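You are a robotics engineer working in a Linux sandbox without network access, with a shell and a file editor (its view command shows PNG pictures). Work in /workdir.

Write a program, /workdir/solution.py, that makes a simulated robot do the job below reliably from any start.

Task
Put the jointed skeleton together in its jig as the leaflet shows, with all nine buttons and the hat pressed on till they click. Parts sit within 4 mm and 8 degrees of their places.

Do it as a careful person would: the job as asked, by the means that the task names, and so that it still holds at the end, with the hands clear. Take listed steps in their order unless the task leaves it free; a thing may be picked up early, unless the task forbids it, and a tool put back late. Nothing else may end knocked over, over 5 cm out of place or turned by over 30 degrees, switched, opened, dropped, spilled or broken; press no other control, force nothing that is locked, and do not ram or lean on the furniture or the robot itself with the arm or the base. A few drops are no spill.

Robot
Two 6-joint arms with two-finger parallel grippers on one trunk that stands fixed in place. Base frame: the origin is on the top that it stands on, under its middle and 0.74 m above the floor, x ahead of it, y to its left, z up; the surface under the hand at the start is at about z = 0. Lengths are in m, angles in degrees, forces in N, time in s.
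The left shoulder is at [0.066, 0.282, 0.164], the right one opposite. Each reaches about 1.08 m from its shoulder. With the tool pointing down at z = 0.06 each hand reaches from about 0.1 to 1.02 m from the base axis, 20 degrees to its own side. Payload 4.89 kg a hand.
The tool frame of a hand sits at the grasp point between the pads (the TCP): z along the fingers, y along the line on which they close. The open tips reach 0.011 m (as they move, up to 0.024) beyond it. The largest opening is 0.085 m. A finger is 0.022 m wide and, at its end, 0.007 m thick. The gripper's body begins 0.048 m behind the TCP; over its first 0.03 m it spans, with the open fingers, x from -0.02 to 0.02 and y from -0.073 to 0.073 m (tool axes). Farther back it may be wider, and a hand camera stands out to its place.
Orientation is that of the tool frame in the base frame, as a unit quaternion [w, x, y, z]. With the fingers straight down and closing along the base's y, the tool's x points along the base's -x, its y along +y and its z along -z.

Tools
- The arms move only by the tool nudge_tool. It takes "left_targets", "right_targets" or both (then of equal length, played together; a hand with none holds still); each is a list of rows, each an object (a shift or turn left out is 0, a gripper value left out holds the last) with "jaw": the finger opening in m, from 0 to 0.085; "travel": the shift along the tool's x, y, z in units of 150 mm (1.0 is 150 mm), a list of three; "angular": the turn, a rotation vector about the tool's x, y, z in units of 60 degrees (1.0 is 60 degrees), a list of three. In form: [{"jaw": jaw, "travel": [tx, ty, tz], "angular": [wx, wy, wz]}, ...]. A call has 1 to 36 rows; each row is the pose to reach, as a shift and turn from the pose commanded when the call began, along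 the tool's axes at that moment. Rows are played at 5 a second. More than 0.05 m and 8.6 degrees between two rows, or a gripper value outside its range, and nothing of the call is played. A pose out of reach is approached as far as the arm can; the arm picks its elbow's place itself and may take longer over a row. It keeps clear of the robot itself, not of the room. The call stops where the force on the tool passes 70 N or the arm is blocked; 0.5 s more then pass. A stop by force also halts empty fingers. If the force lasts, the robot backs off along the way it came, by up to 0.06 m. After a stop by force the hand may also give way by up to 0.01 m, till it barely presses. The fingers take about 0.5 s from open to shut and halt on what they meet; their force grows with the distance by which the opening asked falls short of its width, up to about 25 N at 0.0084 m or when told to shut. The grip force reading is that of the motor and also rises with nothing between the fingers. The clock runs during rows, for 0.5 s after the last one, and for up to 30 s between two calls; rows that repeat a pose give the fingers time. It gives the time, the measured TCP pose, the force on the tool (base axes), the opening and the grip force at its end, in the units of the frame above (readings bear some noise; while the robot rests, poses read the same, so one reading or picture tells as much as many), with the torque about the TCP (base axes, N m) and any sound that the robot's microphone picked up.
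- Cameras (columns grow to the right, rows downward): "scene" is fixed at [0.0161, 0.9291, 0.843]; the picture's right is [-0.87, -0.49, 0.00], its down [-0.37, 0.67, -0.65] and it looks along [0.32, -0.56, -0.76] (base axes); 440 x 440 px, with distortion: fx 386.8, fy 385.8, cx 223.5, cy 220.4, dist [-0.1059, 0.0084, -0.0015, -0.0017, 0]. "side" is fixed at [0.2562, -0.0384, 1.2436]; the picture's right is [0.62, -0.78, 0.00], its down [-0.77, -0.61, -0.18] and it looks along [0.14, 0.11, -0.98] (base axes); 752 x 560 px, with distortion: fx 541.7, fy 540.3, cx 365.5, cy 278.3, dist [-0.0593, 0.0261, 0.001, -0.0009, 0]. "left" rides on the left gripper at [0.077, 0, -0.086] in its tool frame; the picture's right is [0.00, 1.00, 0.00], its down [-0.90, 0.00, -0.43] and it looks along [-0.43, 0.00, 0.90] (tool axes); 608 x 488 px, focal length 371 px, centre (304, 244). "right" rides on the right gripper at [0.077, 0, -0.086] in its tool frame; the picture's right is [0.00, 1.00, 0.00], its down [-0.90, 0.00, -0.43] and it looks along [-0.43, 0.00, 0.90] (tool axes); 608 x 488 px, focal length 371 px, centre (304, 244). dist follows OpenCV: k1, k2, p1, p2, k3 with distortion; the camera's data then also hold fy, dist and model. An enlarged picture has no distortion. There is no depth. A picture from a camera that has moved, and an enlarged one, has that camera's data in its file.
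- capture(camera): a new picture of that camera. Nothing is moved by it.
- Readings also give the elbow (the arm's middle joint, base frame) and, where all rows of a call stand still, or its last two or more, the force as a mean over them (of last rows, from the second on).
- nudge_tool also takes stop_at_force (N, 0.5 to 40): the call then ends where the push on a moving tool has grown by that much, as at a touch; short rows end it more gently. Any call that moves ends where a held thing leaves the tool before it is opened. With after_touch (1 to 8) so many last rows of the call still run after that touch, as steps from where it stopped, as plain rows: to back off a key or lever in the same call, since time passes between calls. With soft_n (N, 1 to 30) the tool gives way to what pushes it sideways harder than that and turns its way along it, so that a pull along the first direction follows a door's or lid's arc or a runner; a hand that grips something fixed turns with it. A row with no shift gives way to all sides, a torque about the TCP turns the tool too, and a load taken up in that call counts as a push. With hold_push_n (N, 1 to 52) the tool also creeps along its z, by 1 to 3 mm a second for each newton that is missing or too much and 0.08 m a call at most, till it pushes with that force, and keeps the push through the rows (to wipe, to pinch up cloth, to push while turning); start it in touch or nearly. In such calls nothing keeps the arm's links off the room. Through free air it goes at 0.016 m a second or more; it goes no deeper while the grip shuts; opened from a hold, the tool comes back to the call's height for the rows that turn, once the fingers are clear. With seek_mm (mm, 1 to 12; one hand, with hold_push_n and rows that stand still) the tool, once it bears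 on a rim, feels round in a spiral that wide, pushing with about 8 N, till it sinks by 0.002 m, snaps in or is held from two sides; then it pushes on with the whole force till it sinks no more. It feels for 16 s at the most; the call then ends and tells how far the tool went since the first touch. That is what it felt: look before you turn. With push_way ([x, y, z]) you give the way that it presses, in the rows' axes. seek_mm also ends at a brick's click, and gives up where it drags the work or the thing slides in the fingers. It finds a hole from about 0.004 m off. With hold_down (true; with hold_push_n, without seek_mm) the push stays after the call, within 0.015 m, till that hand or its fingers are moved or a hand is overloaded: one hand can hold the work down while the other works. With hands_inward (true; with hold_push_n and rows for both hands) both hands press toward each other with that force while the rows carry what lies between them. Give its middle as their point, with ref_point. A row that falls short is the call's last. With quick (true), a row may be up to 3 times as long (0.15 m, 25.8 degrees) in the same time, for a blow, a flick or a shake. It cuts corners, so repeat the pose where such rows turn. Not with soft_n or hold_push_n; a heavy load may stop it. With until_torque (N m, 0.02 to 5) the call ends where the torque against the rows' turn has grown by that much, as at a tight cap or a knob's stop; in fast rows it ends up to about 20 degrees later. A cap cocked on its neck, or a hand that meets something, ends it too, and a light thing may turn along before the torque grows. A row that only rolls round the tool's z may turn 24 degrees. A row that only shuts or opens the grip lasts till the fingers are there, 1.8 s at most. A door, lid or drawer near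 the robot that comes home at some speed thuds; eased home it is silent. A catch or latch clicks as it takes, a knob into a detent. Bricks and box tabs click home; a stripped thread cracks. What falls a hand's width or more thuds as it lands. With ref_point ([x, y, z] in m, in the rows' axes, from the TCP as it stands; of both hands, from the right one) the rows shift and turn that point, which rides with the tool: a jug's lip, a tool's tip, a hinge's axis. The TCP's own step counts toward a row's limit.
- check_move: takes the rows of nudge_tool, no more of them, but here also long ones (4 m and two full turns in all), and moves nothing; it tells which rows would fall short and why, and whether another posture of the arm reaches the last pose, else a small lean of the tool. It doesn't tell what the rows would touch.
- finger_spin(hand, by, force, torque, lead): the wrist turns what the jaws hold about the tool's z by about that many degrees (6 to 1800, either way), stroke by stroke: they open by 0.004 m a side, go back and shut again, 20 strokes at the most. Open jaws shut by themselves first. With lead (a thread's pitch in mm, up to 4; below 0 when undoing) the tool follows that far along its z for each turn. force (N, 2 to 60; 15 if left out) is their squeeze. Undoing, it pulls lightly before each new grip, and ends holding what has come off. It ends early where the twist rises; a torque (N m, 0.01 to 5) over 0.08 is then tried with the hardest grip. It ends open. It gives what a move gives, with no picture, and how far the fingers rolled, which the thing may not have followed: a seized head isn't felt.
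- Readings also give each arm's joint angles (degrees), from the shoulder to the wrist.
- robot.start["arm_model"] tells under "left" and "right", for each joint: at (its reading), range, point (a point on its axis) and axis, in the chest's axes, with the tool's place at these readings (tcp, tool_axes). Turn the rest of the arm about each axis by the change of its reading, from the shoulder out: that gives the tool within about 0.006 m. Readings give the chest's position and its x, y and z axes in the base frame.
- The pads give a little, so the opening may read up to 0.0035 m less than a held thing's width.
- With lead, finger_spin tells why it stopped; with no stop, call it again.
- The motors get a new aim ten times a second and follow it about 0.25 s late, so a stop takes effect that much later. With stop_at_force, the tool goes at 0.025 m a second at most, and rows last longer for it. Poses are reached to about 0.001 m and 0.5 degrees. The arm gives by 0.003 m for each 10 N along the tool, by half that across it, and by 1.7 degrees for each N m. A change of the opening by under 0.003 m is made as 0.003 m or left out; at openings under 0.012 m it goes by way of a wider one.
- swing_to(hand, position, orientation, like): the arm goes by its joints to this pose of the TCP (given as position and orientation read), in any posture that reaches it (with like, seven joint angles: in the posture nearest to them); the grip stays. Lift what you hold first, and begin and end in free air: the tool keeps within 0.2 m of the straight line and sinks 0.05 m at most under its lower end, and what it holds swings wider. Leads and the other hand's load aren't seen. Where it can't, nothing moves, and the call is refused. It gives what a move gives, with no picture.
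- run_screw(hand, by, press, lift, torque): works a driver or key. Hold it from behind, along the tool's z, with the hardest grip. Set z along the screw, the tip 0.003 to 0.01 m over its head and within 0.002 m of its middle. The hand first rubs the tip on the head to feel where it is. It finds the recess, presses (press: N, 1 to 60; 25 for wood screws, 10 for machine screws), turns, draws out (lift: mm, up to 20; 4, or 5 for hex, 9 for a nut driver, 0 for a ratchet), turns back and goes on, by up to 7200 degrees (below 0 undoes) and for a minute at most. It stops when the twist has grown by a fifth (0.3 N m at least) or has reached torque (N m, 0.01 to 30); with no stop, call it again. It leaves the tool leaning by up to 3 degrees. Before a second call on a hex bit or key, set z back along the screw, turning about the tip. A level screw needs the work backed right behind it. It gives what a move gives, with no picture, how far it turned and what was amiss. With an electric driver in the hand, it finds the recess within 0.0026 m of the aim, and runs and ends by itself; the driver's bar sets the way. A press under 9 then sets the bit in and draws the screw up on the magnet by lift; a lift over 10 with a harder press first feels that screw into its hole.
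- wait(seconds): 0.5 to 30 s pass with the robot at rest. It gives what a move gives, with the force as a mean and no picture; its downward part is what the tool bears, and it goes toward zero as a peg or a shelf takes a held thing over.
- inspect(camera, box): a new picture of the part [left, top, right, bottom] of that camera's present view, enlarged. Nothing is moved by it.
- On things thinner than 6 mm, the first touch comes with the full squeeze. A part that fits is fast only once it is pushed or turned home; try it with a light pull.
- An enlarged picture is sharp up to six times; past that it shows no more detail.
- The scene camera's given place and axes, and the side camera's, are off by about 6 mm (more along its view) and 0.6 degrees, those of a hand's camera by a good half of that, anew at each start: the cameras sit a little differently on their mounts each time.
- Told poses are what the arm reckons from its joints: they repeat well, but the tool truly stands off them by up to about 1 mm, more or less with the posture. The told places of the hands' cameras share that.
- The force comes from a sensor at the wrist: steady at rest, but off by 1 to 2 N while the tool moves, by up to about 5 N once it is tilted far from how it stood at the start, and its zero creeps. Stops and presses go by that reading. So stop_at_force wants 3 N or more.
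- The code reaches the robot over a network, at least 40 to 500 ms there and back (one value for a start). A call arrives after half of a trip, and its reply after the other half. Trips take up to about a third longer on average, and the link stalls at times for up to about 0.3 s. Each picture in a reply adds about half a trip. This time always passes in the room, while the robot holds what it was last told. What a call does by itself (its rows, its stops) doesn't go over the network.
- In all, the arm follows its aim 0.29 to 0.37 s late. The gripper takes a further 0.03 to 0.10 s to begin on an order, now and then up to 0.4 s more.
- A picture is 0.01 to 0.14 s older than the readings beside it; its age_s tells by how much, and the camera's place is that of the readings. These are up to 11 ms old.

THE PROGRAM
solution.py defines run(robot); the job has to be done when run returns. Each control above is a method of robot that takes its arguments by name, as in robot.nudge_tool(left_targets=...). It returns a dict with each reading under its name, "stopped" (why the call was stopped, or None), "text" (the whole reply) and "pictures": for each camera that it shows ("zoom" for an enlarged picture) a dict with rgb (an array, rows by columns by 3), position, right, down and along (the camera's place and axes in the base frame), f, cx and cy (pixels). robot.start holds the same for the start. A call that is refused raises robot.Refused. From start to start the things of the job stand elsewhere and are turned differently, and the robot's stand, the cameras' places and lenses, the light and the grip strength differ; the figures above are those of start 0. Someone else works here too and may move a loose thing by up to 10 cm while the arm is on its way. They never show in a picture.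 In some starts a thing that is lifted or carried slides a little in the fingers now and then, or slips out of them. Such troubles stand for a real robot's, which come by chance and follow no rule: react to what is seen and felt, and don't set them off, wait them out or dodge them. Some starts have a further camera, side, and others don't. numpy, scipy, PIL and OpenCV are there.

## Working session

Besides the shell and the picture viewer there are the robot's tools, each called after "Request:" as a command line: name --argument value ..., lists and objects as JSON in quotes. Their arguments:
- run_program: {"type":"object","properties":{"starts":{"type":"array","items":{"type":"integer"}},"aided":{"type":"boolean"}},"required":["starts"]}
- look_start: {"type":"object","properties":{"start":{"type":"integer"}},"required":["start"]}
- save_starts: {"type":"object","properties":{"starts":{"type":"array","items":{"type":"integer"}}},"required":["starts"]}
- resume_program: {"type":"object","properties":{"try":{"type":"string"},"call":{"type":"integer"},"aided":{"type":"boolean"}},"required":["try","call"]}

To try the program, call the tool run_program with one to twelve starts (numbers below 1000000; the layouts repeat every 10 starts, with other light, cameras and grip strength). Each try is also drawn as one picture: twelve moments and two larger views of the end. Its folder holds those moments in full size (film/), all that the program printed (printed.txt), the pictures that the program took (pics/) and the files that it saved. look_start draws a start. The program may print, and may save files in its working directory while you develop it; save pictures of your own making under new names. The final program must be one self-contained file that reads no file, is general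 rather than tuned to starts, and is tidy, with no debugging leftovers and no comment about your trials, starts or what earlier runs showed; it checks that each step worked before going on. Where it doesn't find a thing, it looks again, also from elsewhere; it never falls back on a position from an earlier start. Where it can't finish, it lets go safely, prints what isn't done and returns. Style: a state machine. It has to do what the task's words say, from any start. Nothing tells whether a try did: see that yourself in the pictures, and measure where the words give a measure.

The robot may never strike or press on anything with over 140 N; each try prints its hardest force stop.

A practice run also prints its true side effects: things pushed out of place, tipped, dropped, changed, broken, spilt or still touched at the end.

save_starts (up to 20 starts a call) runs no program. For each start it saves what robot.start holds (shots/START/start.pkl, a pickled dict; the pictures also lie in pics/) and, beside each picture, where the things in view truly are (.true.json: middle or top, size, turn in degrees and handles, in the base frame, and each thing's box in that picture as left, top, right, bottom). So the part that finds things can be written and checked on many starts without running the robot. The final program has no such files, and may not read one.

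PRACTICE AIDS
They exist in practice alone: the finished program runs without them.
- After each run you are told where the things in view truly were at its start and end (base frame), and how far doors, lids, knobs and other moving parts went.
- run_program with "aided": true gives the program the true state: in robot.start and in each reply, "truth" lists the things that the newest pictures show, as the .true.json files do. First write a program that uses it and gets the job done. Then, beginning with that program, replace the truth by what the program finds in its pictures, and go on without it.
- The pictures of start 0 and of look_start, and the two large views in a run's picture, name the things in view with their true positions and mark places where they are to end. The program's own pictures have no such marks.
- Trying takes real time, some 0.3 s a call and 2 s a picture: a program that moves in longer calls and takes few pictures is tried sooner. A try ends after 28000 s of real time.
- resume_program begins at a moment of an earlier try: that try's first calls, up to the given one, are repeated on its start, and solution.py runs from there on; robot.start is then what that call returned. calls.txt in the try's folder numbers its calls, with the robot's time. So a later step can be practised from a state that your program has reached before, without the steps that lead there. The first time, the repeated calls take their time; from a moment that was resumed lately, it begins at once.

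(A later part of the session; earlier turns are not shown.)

View /tmp/a.png

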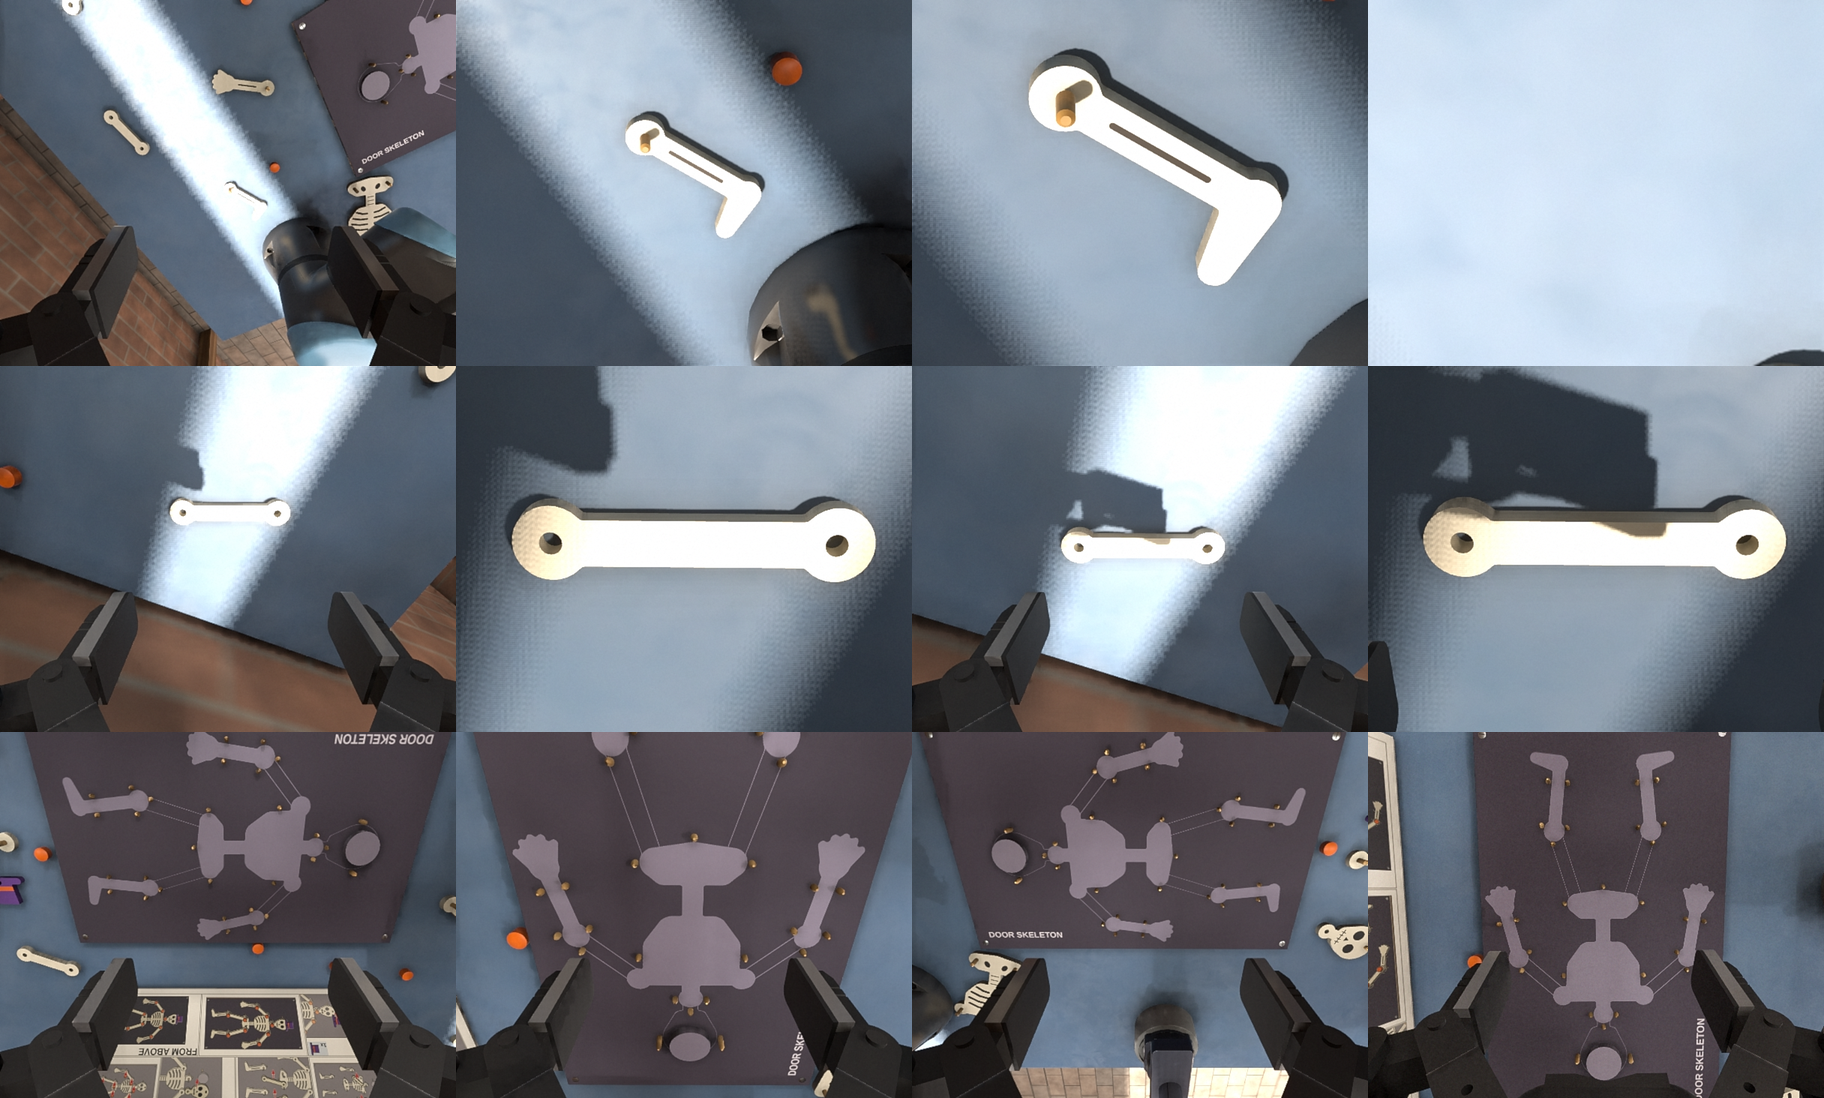

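```bash
cd /workdir; ls -la . src dev runs; cat src/00_head.py; cat src/30_model.py
```

```text
.:
total 40
drwxr-xr-x  8 agent agent 4096 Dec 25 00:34 .
drwxr-xr-x 22 root  root  4096 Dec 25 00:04 ..
drwxr-xr-x  2 agent agent 4096 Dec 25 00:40 dev
drwxr-xr-x  2 agent agent 4096 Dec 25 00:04 pics
drwxr-xr-x 18 agent agent 4096 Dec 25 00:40 runs
drwxr-xr-x 52 agent agent 4096 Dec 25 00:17 shots
-rw-r--r--  1 agent agent 5071 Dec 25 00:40 solution.py
drwxr-xr-x  2 agent agent 4096 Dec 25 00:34 src
drwxr-xr-x  3 agent agent 4096 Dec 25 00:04 start0

dev:
total 52
drwxr-xr-x 2 agent agent 4096 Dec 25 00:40 .
drwxr-xr-x 8 agent agent 4096 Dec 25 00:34 ..
-rw-r--r-- 1 agent agent 2770 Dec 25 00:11 base.py
-rw-r--r-- 1 agent agent 2165 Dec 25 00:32 fit2.py
-rw-r--r-- 1 agent agent 2243 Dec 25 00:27 fitcoll.py
-rw-r--r-- 1 agent agent 2367 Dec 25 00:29 fitshape.py
-rw-r--r-- 1 agent agent  437 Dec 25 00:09 grid.py
-rw-r--r-- 1 agent agent 1347 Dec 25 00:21 kin.py
-rw-r--r-- 1 agent agent 1407 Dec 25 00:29 meas.py
-rw-r--r-- 1 agent agent  561 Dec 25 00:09 ortho.py
-rw-r--r-- 1 agent agent 1364 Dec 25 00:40 polar.py
-rw-r--r-- 1 agent agent  474 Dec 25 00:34 t_model.py
-rw-r--r-- 1 agent agent  244 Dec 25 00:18 truth.py

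runs:
total 72
drwxr-xr-x 18 agent agent 4096 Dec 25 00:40 .
drwxr-xr-x  8 agent agent 4096 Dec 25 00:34 ..
drwxr-xr-x  4 agent agent 4096 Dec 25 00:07 002_start0
drwxr-xr-x  4 agent agent 4096 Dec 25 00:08 003_start0
drwxr-xr-x  4 agent agent 4096 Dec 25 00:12 004_start0
drwxr-xr-x  4 agent agent 4096 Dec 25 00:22 007_start0
drwxr-xr-x  4 agent agent 4096 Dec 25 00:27 008_start0
drwxr-xr-x  4 agent agent 4096 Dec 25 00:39 009_start10
drwxr-xr-x  4 agent agent 4096 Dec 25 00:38 009_start22
drwxr-xr-x  4 agent agent 4096 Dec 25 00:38 009_start25
drwxr-xr-x  4 agent agent 4096 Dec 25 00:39 009_start27
drwxr-xr-x  4 agent agent 4096 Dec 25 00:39 009_start28
drwxr-xr-x  4 agent agent 4096 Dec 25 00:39 009_start3
drwxr-xr-x  4 agent agent 4096 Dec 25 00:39 009_start34
drwxr-xr-x  4 agent agent 4096 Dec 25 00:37 009_start41
drwxr-xr-x  4 agent agent 4096 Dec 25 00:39 009_start6
drwxr-xr-x  4 agent agent 4096 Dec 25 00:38 009_start9
drwxr-xr-x  4 agent agent 4096 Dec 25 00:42 010_start3

src:
total 20
drwxr-xr-x 2 agent agent 4096 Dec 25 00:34 .
drwxr-xr-x 8 agent agent 4096 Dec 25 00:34 ..
-rw-r--r-- 1 agent agent 2128 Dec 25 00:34 00_head.py
-rw-r--r-- 1 agent agent 4874 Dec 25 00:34 30_model.py
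"""Assembles the jointed skeleton in its jig, in the order of the leaflet.

Lengths are in metres (the drawings of the parts in millimetres), angles in degrees, and a pose is a
4 x 4 matrix in the base frame.
"""
from dataclasses import dataclass, field

import cv2
import numpy as np
from scipy.spatial.transform import Rotation

MM = 0.001


# ---------------------------------------------------------------- geometry

def turn(axis, angle):
    """Pose (or stack of poses) turned about the x, y or z axis."""
    angle = np.radians(angle)
    i, j = {"x": (1, 2), "y": (2, 0), "z": (0, 1)}[axis]
    pose = np.broadcast_to(np.eye(4), np.shape(angle) + (4, 4)).copy()
    pose[..., i, i] = pose[..., j, j] = np.cos(angle)
    pose[..., j, i] = np.sin(angle)
    pose[..., i, j] = -np.sin(angle)
    return pose


def shift(x, y, z):
    pose = np.eye(4)
    pose[:3, 3] = x, y, z
    return pose


def flat(x, y, z, yaw):
    """Pose of something that lies level."""
    return shift(x, y, z) @ turn("z", yaw)


def twist(step):
    """Pose from a shift and a rotation vector in radians."""
    pose = shift(*step[:3])
    pose[:3, :3] = Rotation.from_rotvec(step[3:6]).as_matrix()
    return pose


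def untwist(pose):
    return np.r_[pose[:3, 3], Rotation.from_matrix(pose[:3, :3]).as_rotvec()]


def inverse(pose):
    return np.linalg.inv(pose)


def apply(pose, points):
    return np.asarray(points) @ pose[:3, :3].T + pose[:3, 3]


def yaw_of(pose):
    return np.degrees(np.arctan2(pose[1, 0], pose[0, 0]))


def tilt_of(pose):
    return np.degrees(np.arccos(np.clip(pose[2, 2], -1, 1)))


def angle_between(a, b):
    return np.degrees(np.linalg.norm(untwist(inverse(a) @ b)[3:]))


def distance(a, b):
    """Horizontal distance of two poses."""
    return np.linalg.norm(a[:2, 3] - b[:2, 3])


def wrap(angle):
    return (angle + 180) % 360 - 180


def segment_distance(points, start, end):
    way = end - start
    part = ((points - start) * way).sum(-1) / np.maximum((way * way).sum(-1), 1e-12)
    return np.linalg.norm(points - start - np.clip(part, 0, 1)[..., None] * way, axis=-1)


DOWN = turn("y", 180)


# ---------------------------------------------------------------- the robot's shape

BASE = np.array([0.06, 0.42, 0.164])          # the left arm's; the right arm is its mirror image
UPPER, FORE, WRIST, ASIDE, TOOL = 0.425, 0.392, 0.1, 0.134, 0.242
TIP = 0.024                                   # the nearly shut fingertips, beyond the TCP
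FINGER_WIDTH, FINGER_THICKNESS = 0.022, 0.007
HAND_BALLS = np.array(                        # x, y, z and radius in the tool's frame
    [(0, 0, z, 0.04) for z in (-0.26, -0.22, -0.18, -0.14, -0.1)]
    + [(0.082, 0, -0.099, 0.02), (-0.042, 0, -0.105, 0.018)]
    + [(0, y, z, 0.016) for y in (-0.055, 0.055) for z in (-0.085, -0.06)]
    + [(0, y, -0.035, 0.016) for y in (-0.03, 0.03)]
    + [(0, y, z, 0.011) for y in (-0.016, 0.016) for z in (-0.01, 0.014)])
FINGER_BALLS = HAND_BALLS[:, 2] > -0.02
POST = [((0, 0, 0), (0, 0, 0.02), 0.05), ((0, 0, 0), (0, 0, 0.16), 0.025),
        ((0, 0, 0.16), (-0.1, 0, 0.16), 0.04), ((-0.08, 0, 0.16), (-0.35, 0, 0.9), 0.035)]
SAFE_GAP = 0.03                               # the robot keeps about this far from itself


def mirror_of(side):
    return np.array([1.0, 1.0 if side == "left" else -1.0, 1.0, 1.0])


def posture_of(side, pose):
    """An arm's posture: heading, reach of the wrist, height of the TCP, and the wrist's three angles."""
    mirror = mirror_of(side)
    pose = pose * mirror * mirror[:, None]
    wrist = pose[:3, 3] - TOOL * pose[:3, 2] - BASE
    radius = max(np.hypot(wrist[0], wrist[1]), ASIDE + MM)
    heading = np.degrees(np.arctan2(wrist[1], wrist[0]) + np.arcsin(ASIDE / radius))
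    angles = Rotation.from_matrix((turn("z", -heading) @ pose @ DOWN)[:3, :3]).as_euler("YXZ", degrees=True)
    return np.r_[wrap(heading), np.sqrt(radius ** 2 - ASIDE ** 2), pose[2, 3], angles]


class Figure:
    """An arm in a series of postures: its tool poses, its links as capsules, and which postures exist."""

    def __init__(self, side, postures):
        heading, reach, height, pitch, roll, spin = np.atleast_2d(postures).T
        plane = turn("z", heading)
        ahead, across, up = (plane[:, :3, i] for i in range(3))
        tool = plane @ turn("y", pitch) @ turn("x", roll) @ turn("z", spin) @ DOWN
        rise = height - TOOL * tool[:, 2, 2] - BASE[2]
        out = reach - WRIST * np.cos(np.radians(pitch))
        high = rise + WRIST * np.sin(np.radians(pitch))
        cosine = (out ** 2 + high ** 2 - UPPER ** 2 - FORE ** 2) / (2 * UPPER * FORE)
        bend = np.arccos(np.clip(cosine, -1, 1))
        lean = np.arctan2(out, high) - np.arctan2(FORE * np.sin(bend), UPPER + FORE * np.cos(bend))

        def at(along, aside, above):
            return BASE + np.reshape(along, (-1, 1)) * ahead - aside * across + np.reshape(above, (-1, 1)) * up

        elbow = UPPER * np.sin(lean), UPPER * np.cos(lean)
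        centre = at(reach, ASIDE, rise)
        knuckle = at(out, ASIDE, high)
        tool[:, :3, 3] = centre + TOOL * tool[:, :3, 2]
        mirror = mirror_of(side)
        links = [(at(0, 0, -0.164), at(0, 0, -0.1), 0.075), (at(0, 0, -0.1), at(0, 0, 0.02), 0.06),
                 (at(0, 0.038, 0), at(0, 0.158, 0), 0.06), (at(0, 0.138, 0), at(elbow[0], 0.138, elbow[1]), 0.05),
                 (at(elbow[0], 0.027, elbow[1]), at(elbow[0], 0.147, elbow[1]), 0.055),
                 (at(elbow[0], 0.007, elbow[1]), at(out, 0.007, high), 0.038),
                 (at(out, -0.013, high), knuckle, 0.04), (knuckle - 0.2 * (centre - knuckle), centre, 0.04),
                 (centre, tool[:, :3, 3] - 0.07 * tool[:, :3, 2], 0.07)]
        self.starts = np.stack([link[0] for link in links], 1) * mirror[:3]
        self.ends = np.stack([link[1] for link in links], 1) * mirror[:3]
        self.radii = np.array([link[2] for link in links])
        self.tool = tool * mirror * mirror[:, None]
        bend, lean = np.degrees(bend), np.degrees(lean)
        self.possible = ((bend > 12) & (bend < 162) & (np.abs(lean) < 93) & (np.abs(heading) < 168)
                         & (np.abs(spin) < 171) & (np.abs(roll) < 65) & (lean + bend - pitch < 268))

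    def link_balls(self, link, count):
        steps = np.linspace(0, 1, count)[:, None]
        start, end = self.starts[:, link, None], self.ends[:, link, None]
        return start + steps * (end - start), np.full(count, self.radii[link])

    def tool_balls(self, balls):
        return balls[:, :3] @ self.tool[:, :3, :3].transpose(0, 2, 1) + self.tool[:, None, :3, 3], balls[:, 3]


def gap_between(balls, starts, ends, radii):
    """Least gap between balls and capsules, for each posture."""
    centres, sizes = balls
    gaps = segment_distance(centres[:, :, None], starts[:, None], ends[:, None]) - sizes[:, None] - radii
    return gaps.min((1, 2))


def join(*groups):
    return np.concatenate([group[0] for group in groups], 1), np.concatenate([group[1] for group in groups])
```

```bash
cd /workdir; for f in dev/base.py dev/ortho.py dev/truth.py dev/kin.py dev/polar.py dev/grid.py; do echo "=== $f"; cat $f; done; cat solution.py | tail -60
```

```text
=== dev/base.py
import numpy as np, cv2, pickle
from scipy.spatial.transform import Rotation as Rot
DOWN=np.diag([-1.,1,-1])
def Rz(a): return Rot.from_euler('z',a,degrees=True).as_matrix()
def Ry(a): return Rot.from_euler('y',a,degrees=True).as_matrix()
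def q2R(q): return Rot.from_quat([q[1],q[2],q[3],q[0]]).as_matrix()
def R2q(R):
    q=Rot.from_matrix(R).as_quat(); return [float(q[3]),float(q[0]),float(q[1]),float(q[2])]
class H:
    def __init__(s,robot,side):
        s.r=robot; s.side=side; s.upd(robot.start); s.p=s.mp.copy(); s.R=s.mR.copy()
    def upd(s,o):
        s.o=o; s.mp=np.array(o[s.side+'_position']); s.mR=q2R(o[s.side+'_orientation'])
    def go(s,p,R,jaw=None,step=0.045,**kw):
        p=np.array(p,float)
        while True:
            d=s.R.T@(p-s.p); w=Rot.from_matrix(s.R.T@R).as_rotvec(degrees=True)
            n=max(1,int(np.ceil(max(np.linalg.norm(d)/step,np.linalg.norm(w)/8))))
            m=min(n,36)
            rows=[dict(travel=list(d*(i+1)/n/0.15),angular=list(w*(i+1)/n/60)) for i in range(m)]
            if jaw is not None:
                for r in rows: r['jaw']=jaw
            o=s.r.nudge_tool(**{s.side+'_targets':rows},**kw)
            s.p=s.p+s.R@d*m/n; s.R=s.R@Rot.from_rotvec(w*m/n,degrees=True).as_matrix()
            s.upd(o)
            if o['stopped']: s.p=s.mp.copy(); s.R=s.mR.copy(); print('STOPPED',o['stopped']); break
            if m==n: break
        return o
CAM=np.array([0.077,0,-0.086])
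def cam_at(h,c,R,**kw):
    return h.go(np.array(c)-R@CAM,R,**kw)
def proj(pic,P):
    d=np.array(P)-pic['position']; z=d@pic['along']
    return np.array([pic['cx']+pic['f']*(d@pic['right'])/z,pic['cy']+pic['f']*(d@pic['down'])/z])
def campic(h):
    return dict(position=h.mp+h.mR@CAM,right=h.mR@[0,1,0],down=h.mR@[-.903,0,-.43],along=h.mR@[-.43,0,.903],f=371.1,cx=304,cy=244)
SAVED={}
def zoom_at(h,P,half,name):
    pic=campic(h); u=proj(pic,P)
    w=half*371.1/((np.array(P)-pic['position'])@pic['along']); hh=w*488/608
    u[0]=np.clip(u[0],w,608-w); u[1]=np.clip(u[1],hh,488-hh)
    o=h.r.inspect(camera=h.side,box=[int(u[0]-w),int(u[1]-hh),int(u[0]+w),int(u[1]+hh)])
    z=o['pictures']['zoom']; SAVED[name]=dict(z,tcp=h.mp.copy(),R=h.mR.copy())
    cv2.imwrite(name+'.png',z['rgb'][:,:,::-1]); return z
def shot(h,name):
    z=h.r.capture(camera=h.side)['pictures'][h.side]; SAVED[name]=dict(z,tcp=h.mp.copy(),R=h.mR.copy())
    cv2.imwrite(name+'.png',z['rgb'][:,:,::-1]); return z
def dump(): pickle.dump(SAVED,open('saved.pkl','wb'))
def check(h,pts):
    rows=[dict(travel=list(h.R.T@(np.array(p)-h.p)/0.15),angular=list(Rot.from_matrix(h.R.T@R).as_rotvec(degrees=True)/60)) for p,R in pts]
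    try: return h.r.check_move(**{h.side+'_targets':rows})
    except h.r.Refused as e: return dict(text='REFUSED '+str(e))
=== dev/ortho.py
import numpy as np, cv2, pickle
def project(pic,P):
    d=P-pic['position']; z=d@pic['along']
    return np.stack([pic['cx']+pic['f']*(d@pic['right'])/z,pic['cy']+pic['f']*(d@pic['down'])/z],-1)
def ortho(pic,x0,x1,y0,y1,z,res):
    # rows: x from x1 down to x0 ; columns: y from y1 to y0 (view from above, robot at the bottom)
    X,Y=np.meshgrid(np.arange(x1,x0,-res),np.arange(y1,y0,-res),indexing='ij')
    uv=project(pic,np.stack([X,Y,np.full_like(X,z)],-1)).astype(np.float32)
    return cv2.remap(pic['rgb'],uv[...,0]-0.5,uv[...,1]-0.5,cv2.INTER_LINEAR)
=== dev/truth.py
import json,glob,pickle,numpy as np
def things(s):
    seen={}
    for f in glob.glob(f'/workdir/shots/{s}/pics/*.true.json'):
        for t in json.load(open(f))['things']: seen[(t['name'],tuple(t['centre']))]=t
    return list(seen.values())
=== dev/kin.py
MIRROR=np.array([1.,-1,1])
def rx(a): return Rot.from_euler('x',a,degrees=True).as_matrix()
def fk(side,q):
    j1,j2,j4,j5,j6,j7=q
    A=Rz(-j1); b=np.array([0.06,0.42,0.164])
    s=b+A@[0,-0.138,0]; u=A@Ry(j2)[:,2]; f=A@Ry(j2+j4)[:,2]; n=A[:,1]
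    e1=s+0.425*u; e2=e1+0.131*n; w1=e2+0.392*f; w2=w1-0.127*n
    B=A@Ry(j2+j4-j5); w3=w2+0.1*B[:,0]
    R=B@rx(j6-90)@Rz(j7)@DOWN; p=w3+0.242*R[:,2]
    pts=np.array([b,s,e1,e2,w1,w2,w3,p])
    if side=='right': pts=pts*MIRROR; R=R*MIRROR*MIRROR[:,None]
    return pts,R
def ik(side,p,R,flip=False):
    p=np.array(p,float)
    if side=='right': p=p*MIRROR; R=R*MIRROR*MIRROR[:,None]
    w=p-0.242*R[:,2]-[0.06,0.42,0.164]
    rho=np.hypot(w[0],w[1])
    if rho<0.14: return None
    th=np.degrees(np.arctan2(w[1],w[0])+np.arcsin(0.134/rho))
    ph,be,j7=Rot.from_matrix(Rz(-th)@R@DOWN).as_euler('YXZ',degrees=True)
    if flip: ph,be,j7=ph+180,-180-be,(j7+360)%360-180
    a=np.sqrt(rho**2-0.134**2)-0.1*np.cos(np.radians(ph)); h=w[2]+0.1*np.sin(np.radians(ph))
    c=(a*a+h*h-0.425**2-0.392**2)/(2*0.425*0.392)
    if abs(c)>1: return None
    j4=np.arccos(c); j2=np.arctan2(a,h)-np.arctan2(0.392*np.sin(j4),0.425+0.392*c)
    j2,j4=np.degrees([j2,j4])
    return np.array([(-th+180)%360-180,j2,j4,j2+j4-ph,be+90,j7])
def joints(h):
    q=h.o[h.side+'_joint angles']; return np.array(q[:2]+q[3:])
=== dev/polar.py
def polar(h,p,R,jaw=None):
    b=np.array([0.06,0.42 if h.side=='left' else -0.42]); sg=1 if h.side=='left' else -1
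    from scipy.spatial.transform import Slerp
    def pc(p): d=np.array(p[:2])-b; return np.array([np.arctan2(d[1],d[0]),np.hypot(*d),p[2]])
    def yw(R): return np.degrees(np.arctan2(-R[0,1],R[1,1]))
    def j7(c,R): return (yw(R)-np.degrees(c[0])-sg*np.degrees(np.arcsin(0.134/c[1]))+180)%360-180
    c0,c1=pc(h.p),pc(p); a0,a1=j7(c0,h.R),j7(c1,R); t0=Rz(-yw(h.R))@h.R; t1=Rz(-yw(R))@R; sl=Slerp([0,1],Rot.from_matrix([t0,t1]))
    n=int(max(abs(c1[0]-c0[0])*0.6/0.04+abs(c1[1]-c0[1])/0.04,abs(c1[2]-c0[2])/0.03,(abs(a1-a0)+abs(np.degrees(c1[0]-c0[0]))+25)/7))+2
    P=[]
    for t in np.linspace(0,1,n+1)[1:]:
        c=c0+(c1-c0)*t; y=a0+(a1-a0)*t+np.degrees(c[0])+sg*np.degrees(np.arcsin(0.134/c[1]))
        P.append((np.r_[b+c[1]*np.array([np.cos(c[0]),np.sin(c[0])]),c[2]],Rz(y)@sl(t).as_matrix()))
    P+=[P[-1]]*2
    while P:
        ch,P=P[:36],P[36:]
        rows=[dict(travel=list(h.R.T@(p-h.p)/0.15),angular=list(Rot.from_matrix(h.R.T@R).as_rotvec(degrees=True)/60)) for p,R in ch[:20]]; P=ch[20:]+P; ch=ch[:20]
        if jaw is not None: rows[0]['jaw']=jaw
        o=h.r.nudge_tool(**{h.side+'_targets':rows}); h.p,h.R=ch[-1]; h.upd(o)
        if o['stopped']: print('STOP',o['stopped']); h.p=h.mp.copy(); h.R=h.mR.copy(); return
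=== dev/grid.py
import sys
from PIL import Image
# grid.py out cols scale files...
out=sys.argv[1]; c=int(sys.argv[2]); sc=float(sys.argv[3]); fs=sys.argv[4:]
ims=[Image.open(f).convert('RGB') for f in fs]
w=int(max(i.width for i in ims)*sc); h=int(max(i.height for i in ims)*sc)
W=Image.new('RGB',(w*c,h*((len(ims)+c-1)//c)))
for k,i in enumerate(ims): W.paste(i.resize((int(i.width*sc),int(i.height*sc)),Image.LANCZOS),((k%c)*w,(k//c)*h))
W.save(out)
            if m==n: break
        return o
CAM=np.array([0.077,0,-0.086])
def cam_at(h,c,R,**kw):
    return h.go(np.array(c)-R@CAM,R,**kw)
def proj(pic,P):
    d=np.array(P)-pic['position']; z=d@pic['along']
    return np.array([pic['cx']+pic['f']*(d@pic['right'])/z,pic['cy']+pic['f']*(d@pic['down'])/z])
def campic(h):
    return dict(position=h.mp+h.mR@CAM,right=h.mR@[0,1,0],down=h.mR@[-.903,0,-.43],along=h.mR@[-.43,0,.903],f=371.1,cx=304,cy=244)
SAVED={}
def zoom_at(h,P,half,name):
    pic=campic(h); u=proj(pic,P)
    w=half*371.1/((np.array(P)-pic['position'])@pic['along']); hh=w*488/608
    u[0]=np.clip(u[0],w,608-w); u[1]=np.clip(u[1],hh,488-hh)
    o=h.r.inspect(camera=h.side,box=[int(u[0]-w),int(u[1]-hh),int(u[0]+w),int(u[1]+hh)])
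    z=o['pictures']['zoom']; SAVED[name]=dict(z,tcp=h.mp.copy(),R=h.mR.copy())
    cv2.imwrite(name+'.png',z['rgb'][:,:,::-1]); return z
def shot(h,name):
    z=h.r.capture(camera=h.side)['pictures'][h.side]; SAVED[name]=dict(z,tcp=h.mp.copy(),R=h.mR.copy())
    cv2.imwrite(name+'.png',z['rgb'][:,:,::-1]); return z
def dump(): pickle.dump(SAVED,open('saved.pkl','wb'))
def check(h,pts):
    rows=[dict(travel=list(h.R.T@(np.array(p)-h.p)/0.15),angular=list(Rot.from_matrix(h.R.T@R).as_rotvec(degrees=True)/60)) for p,R in pts]
    try: return h.r.check_move(**{h.side+'_targets':rows})
    except h.r.Refused as e: return dict(text='REFUSED '+str(e))
def polar(h,p,R,jaw=None):
    b=np.array([0.06,0.42 if h.side=='left' else -0.42]); sg=1 if h.side=='left' else -1
    from scipy.spatial.transform import Slerp
    def pc(p): d=np.array(p[:2])-b; return np.array([np.arctan2(d[1],d[0]),np.hypot(*d),p[2]])
    def yw(R): return np.degrees(np.arctan2(-R[0,1],R[1,1]))
    def j7(c,R): return (yw(R)-np.degrees(c[0])-sg*np.degrees(np.arcsin(0.134/c[1]))+180)%360-180
    c0,c1=pc(h.p),pc(p); a0,a1=j7(c0,h.R),j7(c1,R); t0=Rz(-yw(h.R))@h.R; t1=Rz(-yw(R))@R; sl=Slerp([0,1],Rot.from_matrix([t0,t1]))
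    n=int(max(abs(c1[0]-c0[0])*0.6/0.04+abs(c1[1]-c0[1])/0.04,abs(c1[2]-c0[2])/0.03,(abs(a1-a0)+abs(np.degrees(c1[0]-c0[0]))+25)/7))+2
    P=[]
    for t in np.linspace(0,1,n+1)[1:]:
        c=c0+(c1-c0)*t; y=a0+(a1-a0)*t+np.degrees(c[0])+sg*np.degrees(np.arcsin(0.134/c[1]))
        P.append((np.r_[b+c[1]*np.array([np.cos(c[0]),np.sin(c[0])]),c[2]],Rz(y)@sl(t).as_matrix()))
    P+=[P[-1]]*2
    while P:
        ch,P=P[:36],P[36:]
        rows=[dict(travel=list(h.R.T@(p-h.p)/0.15),angular=list(Rot.from_matrix(h.R.T@R).as_rotvec(degrees=True)/60)) for p,R in ch[:20]]; P=ch[20:]+P; ch=ch[:20]
        if jaw is not None: rows[0]['jaw']=jaw
        o=h.r.nudge_tool(**{h.side+'_targets':rows}); h.p,h.R=ch[-1]; h.upd(o)
        if o['stopped']: print('STOP',o['stopped']); h.p=h.mp.copy(); h.R=h.mR.copy(); return
def run(robot):
    L=H(robot,'left'); R=H(robot,'right')
    for h in (L,R): h.go([h.p[0],h.p[1],0.36],DOWN)
    for h,s in ((L,1),(R,-1)): polar(h,[0.42,0.55*s,0.4],DOWN)
    polar(L,[0.38,0.40,0.36],Rz(150)@DOWN); shot(L,'a0')
    zoom_at(L,[0.216,0.465,0.008],0.13,'a1'); zoom_at(L,[0.216,0.465,0.008],0.07,'a2'); zoom_at(L,[0.3,0.47,0.008],0.03,'a3')
    for i,z in enumerate((0.15,0.08)):
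        polar(L,[0.615,0.481,z],Rz(24)@DOWN); shot(L,f'b{i}'); zoom_at(L,[0.615,0.481,0.008],0.065,f'c{i}')
    polar(L,[0.45,0.4,0.25],DOWN)
    c=np.array([0.29,0.04,0.008])
    for h,s in ((L,1),(R,-1)):
        for i,(yaw,z,tilt) in enumerate(((0,0.26,0),(0,0.12,0),(90,0.26,0),(90,0.12,0),(-90,0.26,0),(-90,0.12,0),(-180,0.26,0),(-180,0.12,0),(-90,0.2,20),(0,0.2,-15))):
            polar(h,[0.30,0.04,z],Rz(yaw*s)@Ry(tilt)@DOWN); h.upd(robot.wait(seconds=0.5)); shot(h,f'{h.side}{i}')
        polar(h,[0.42,0.55*s,0.3],DOWN)
    dump()
```

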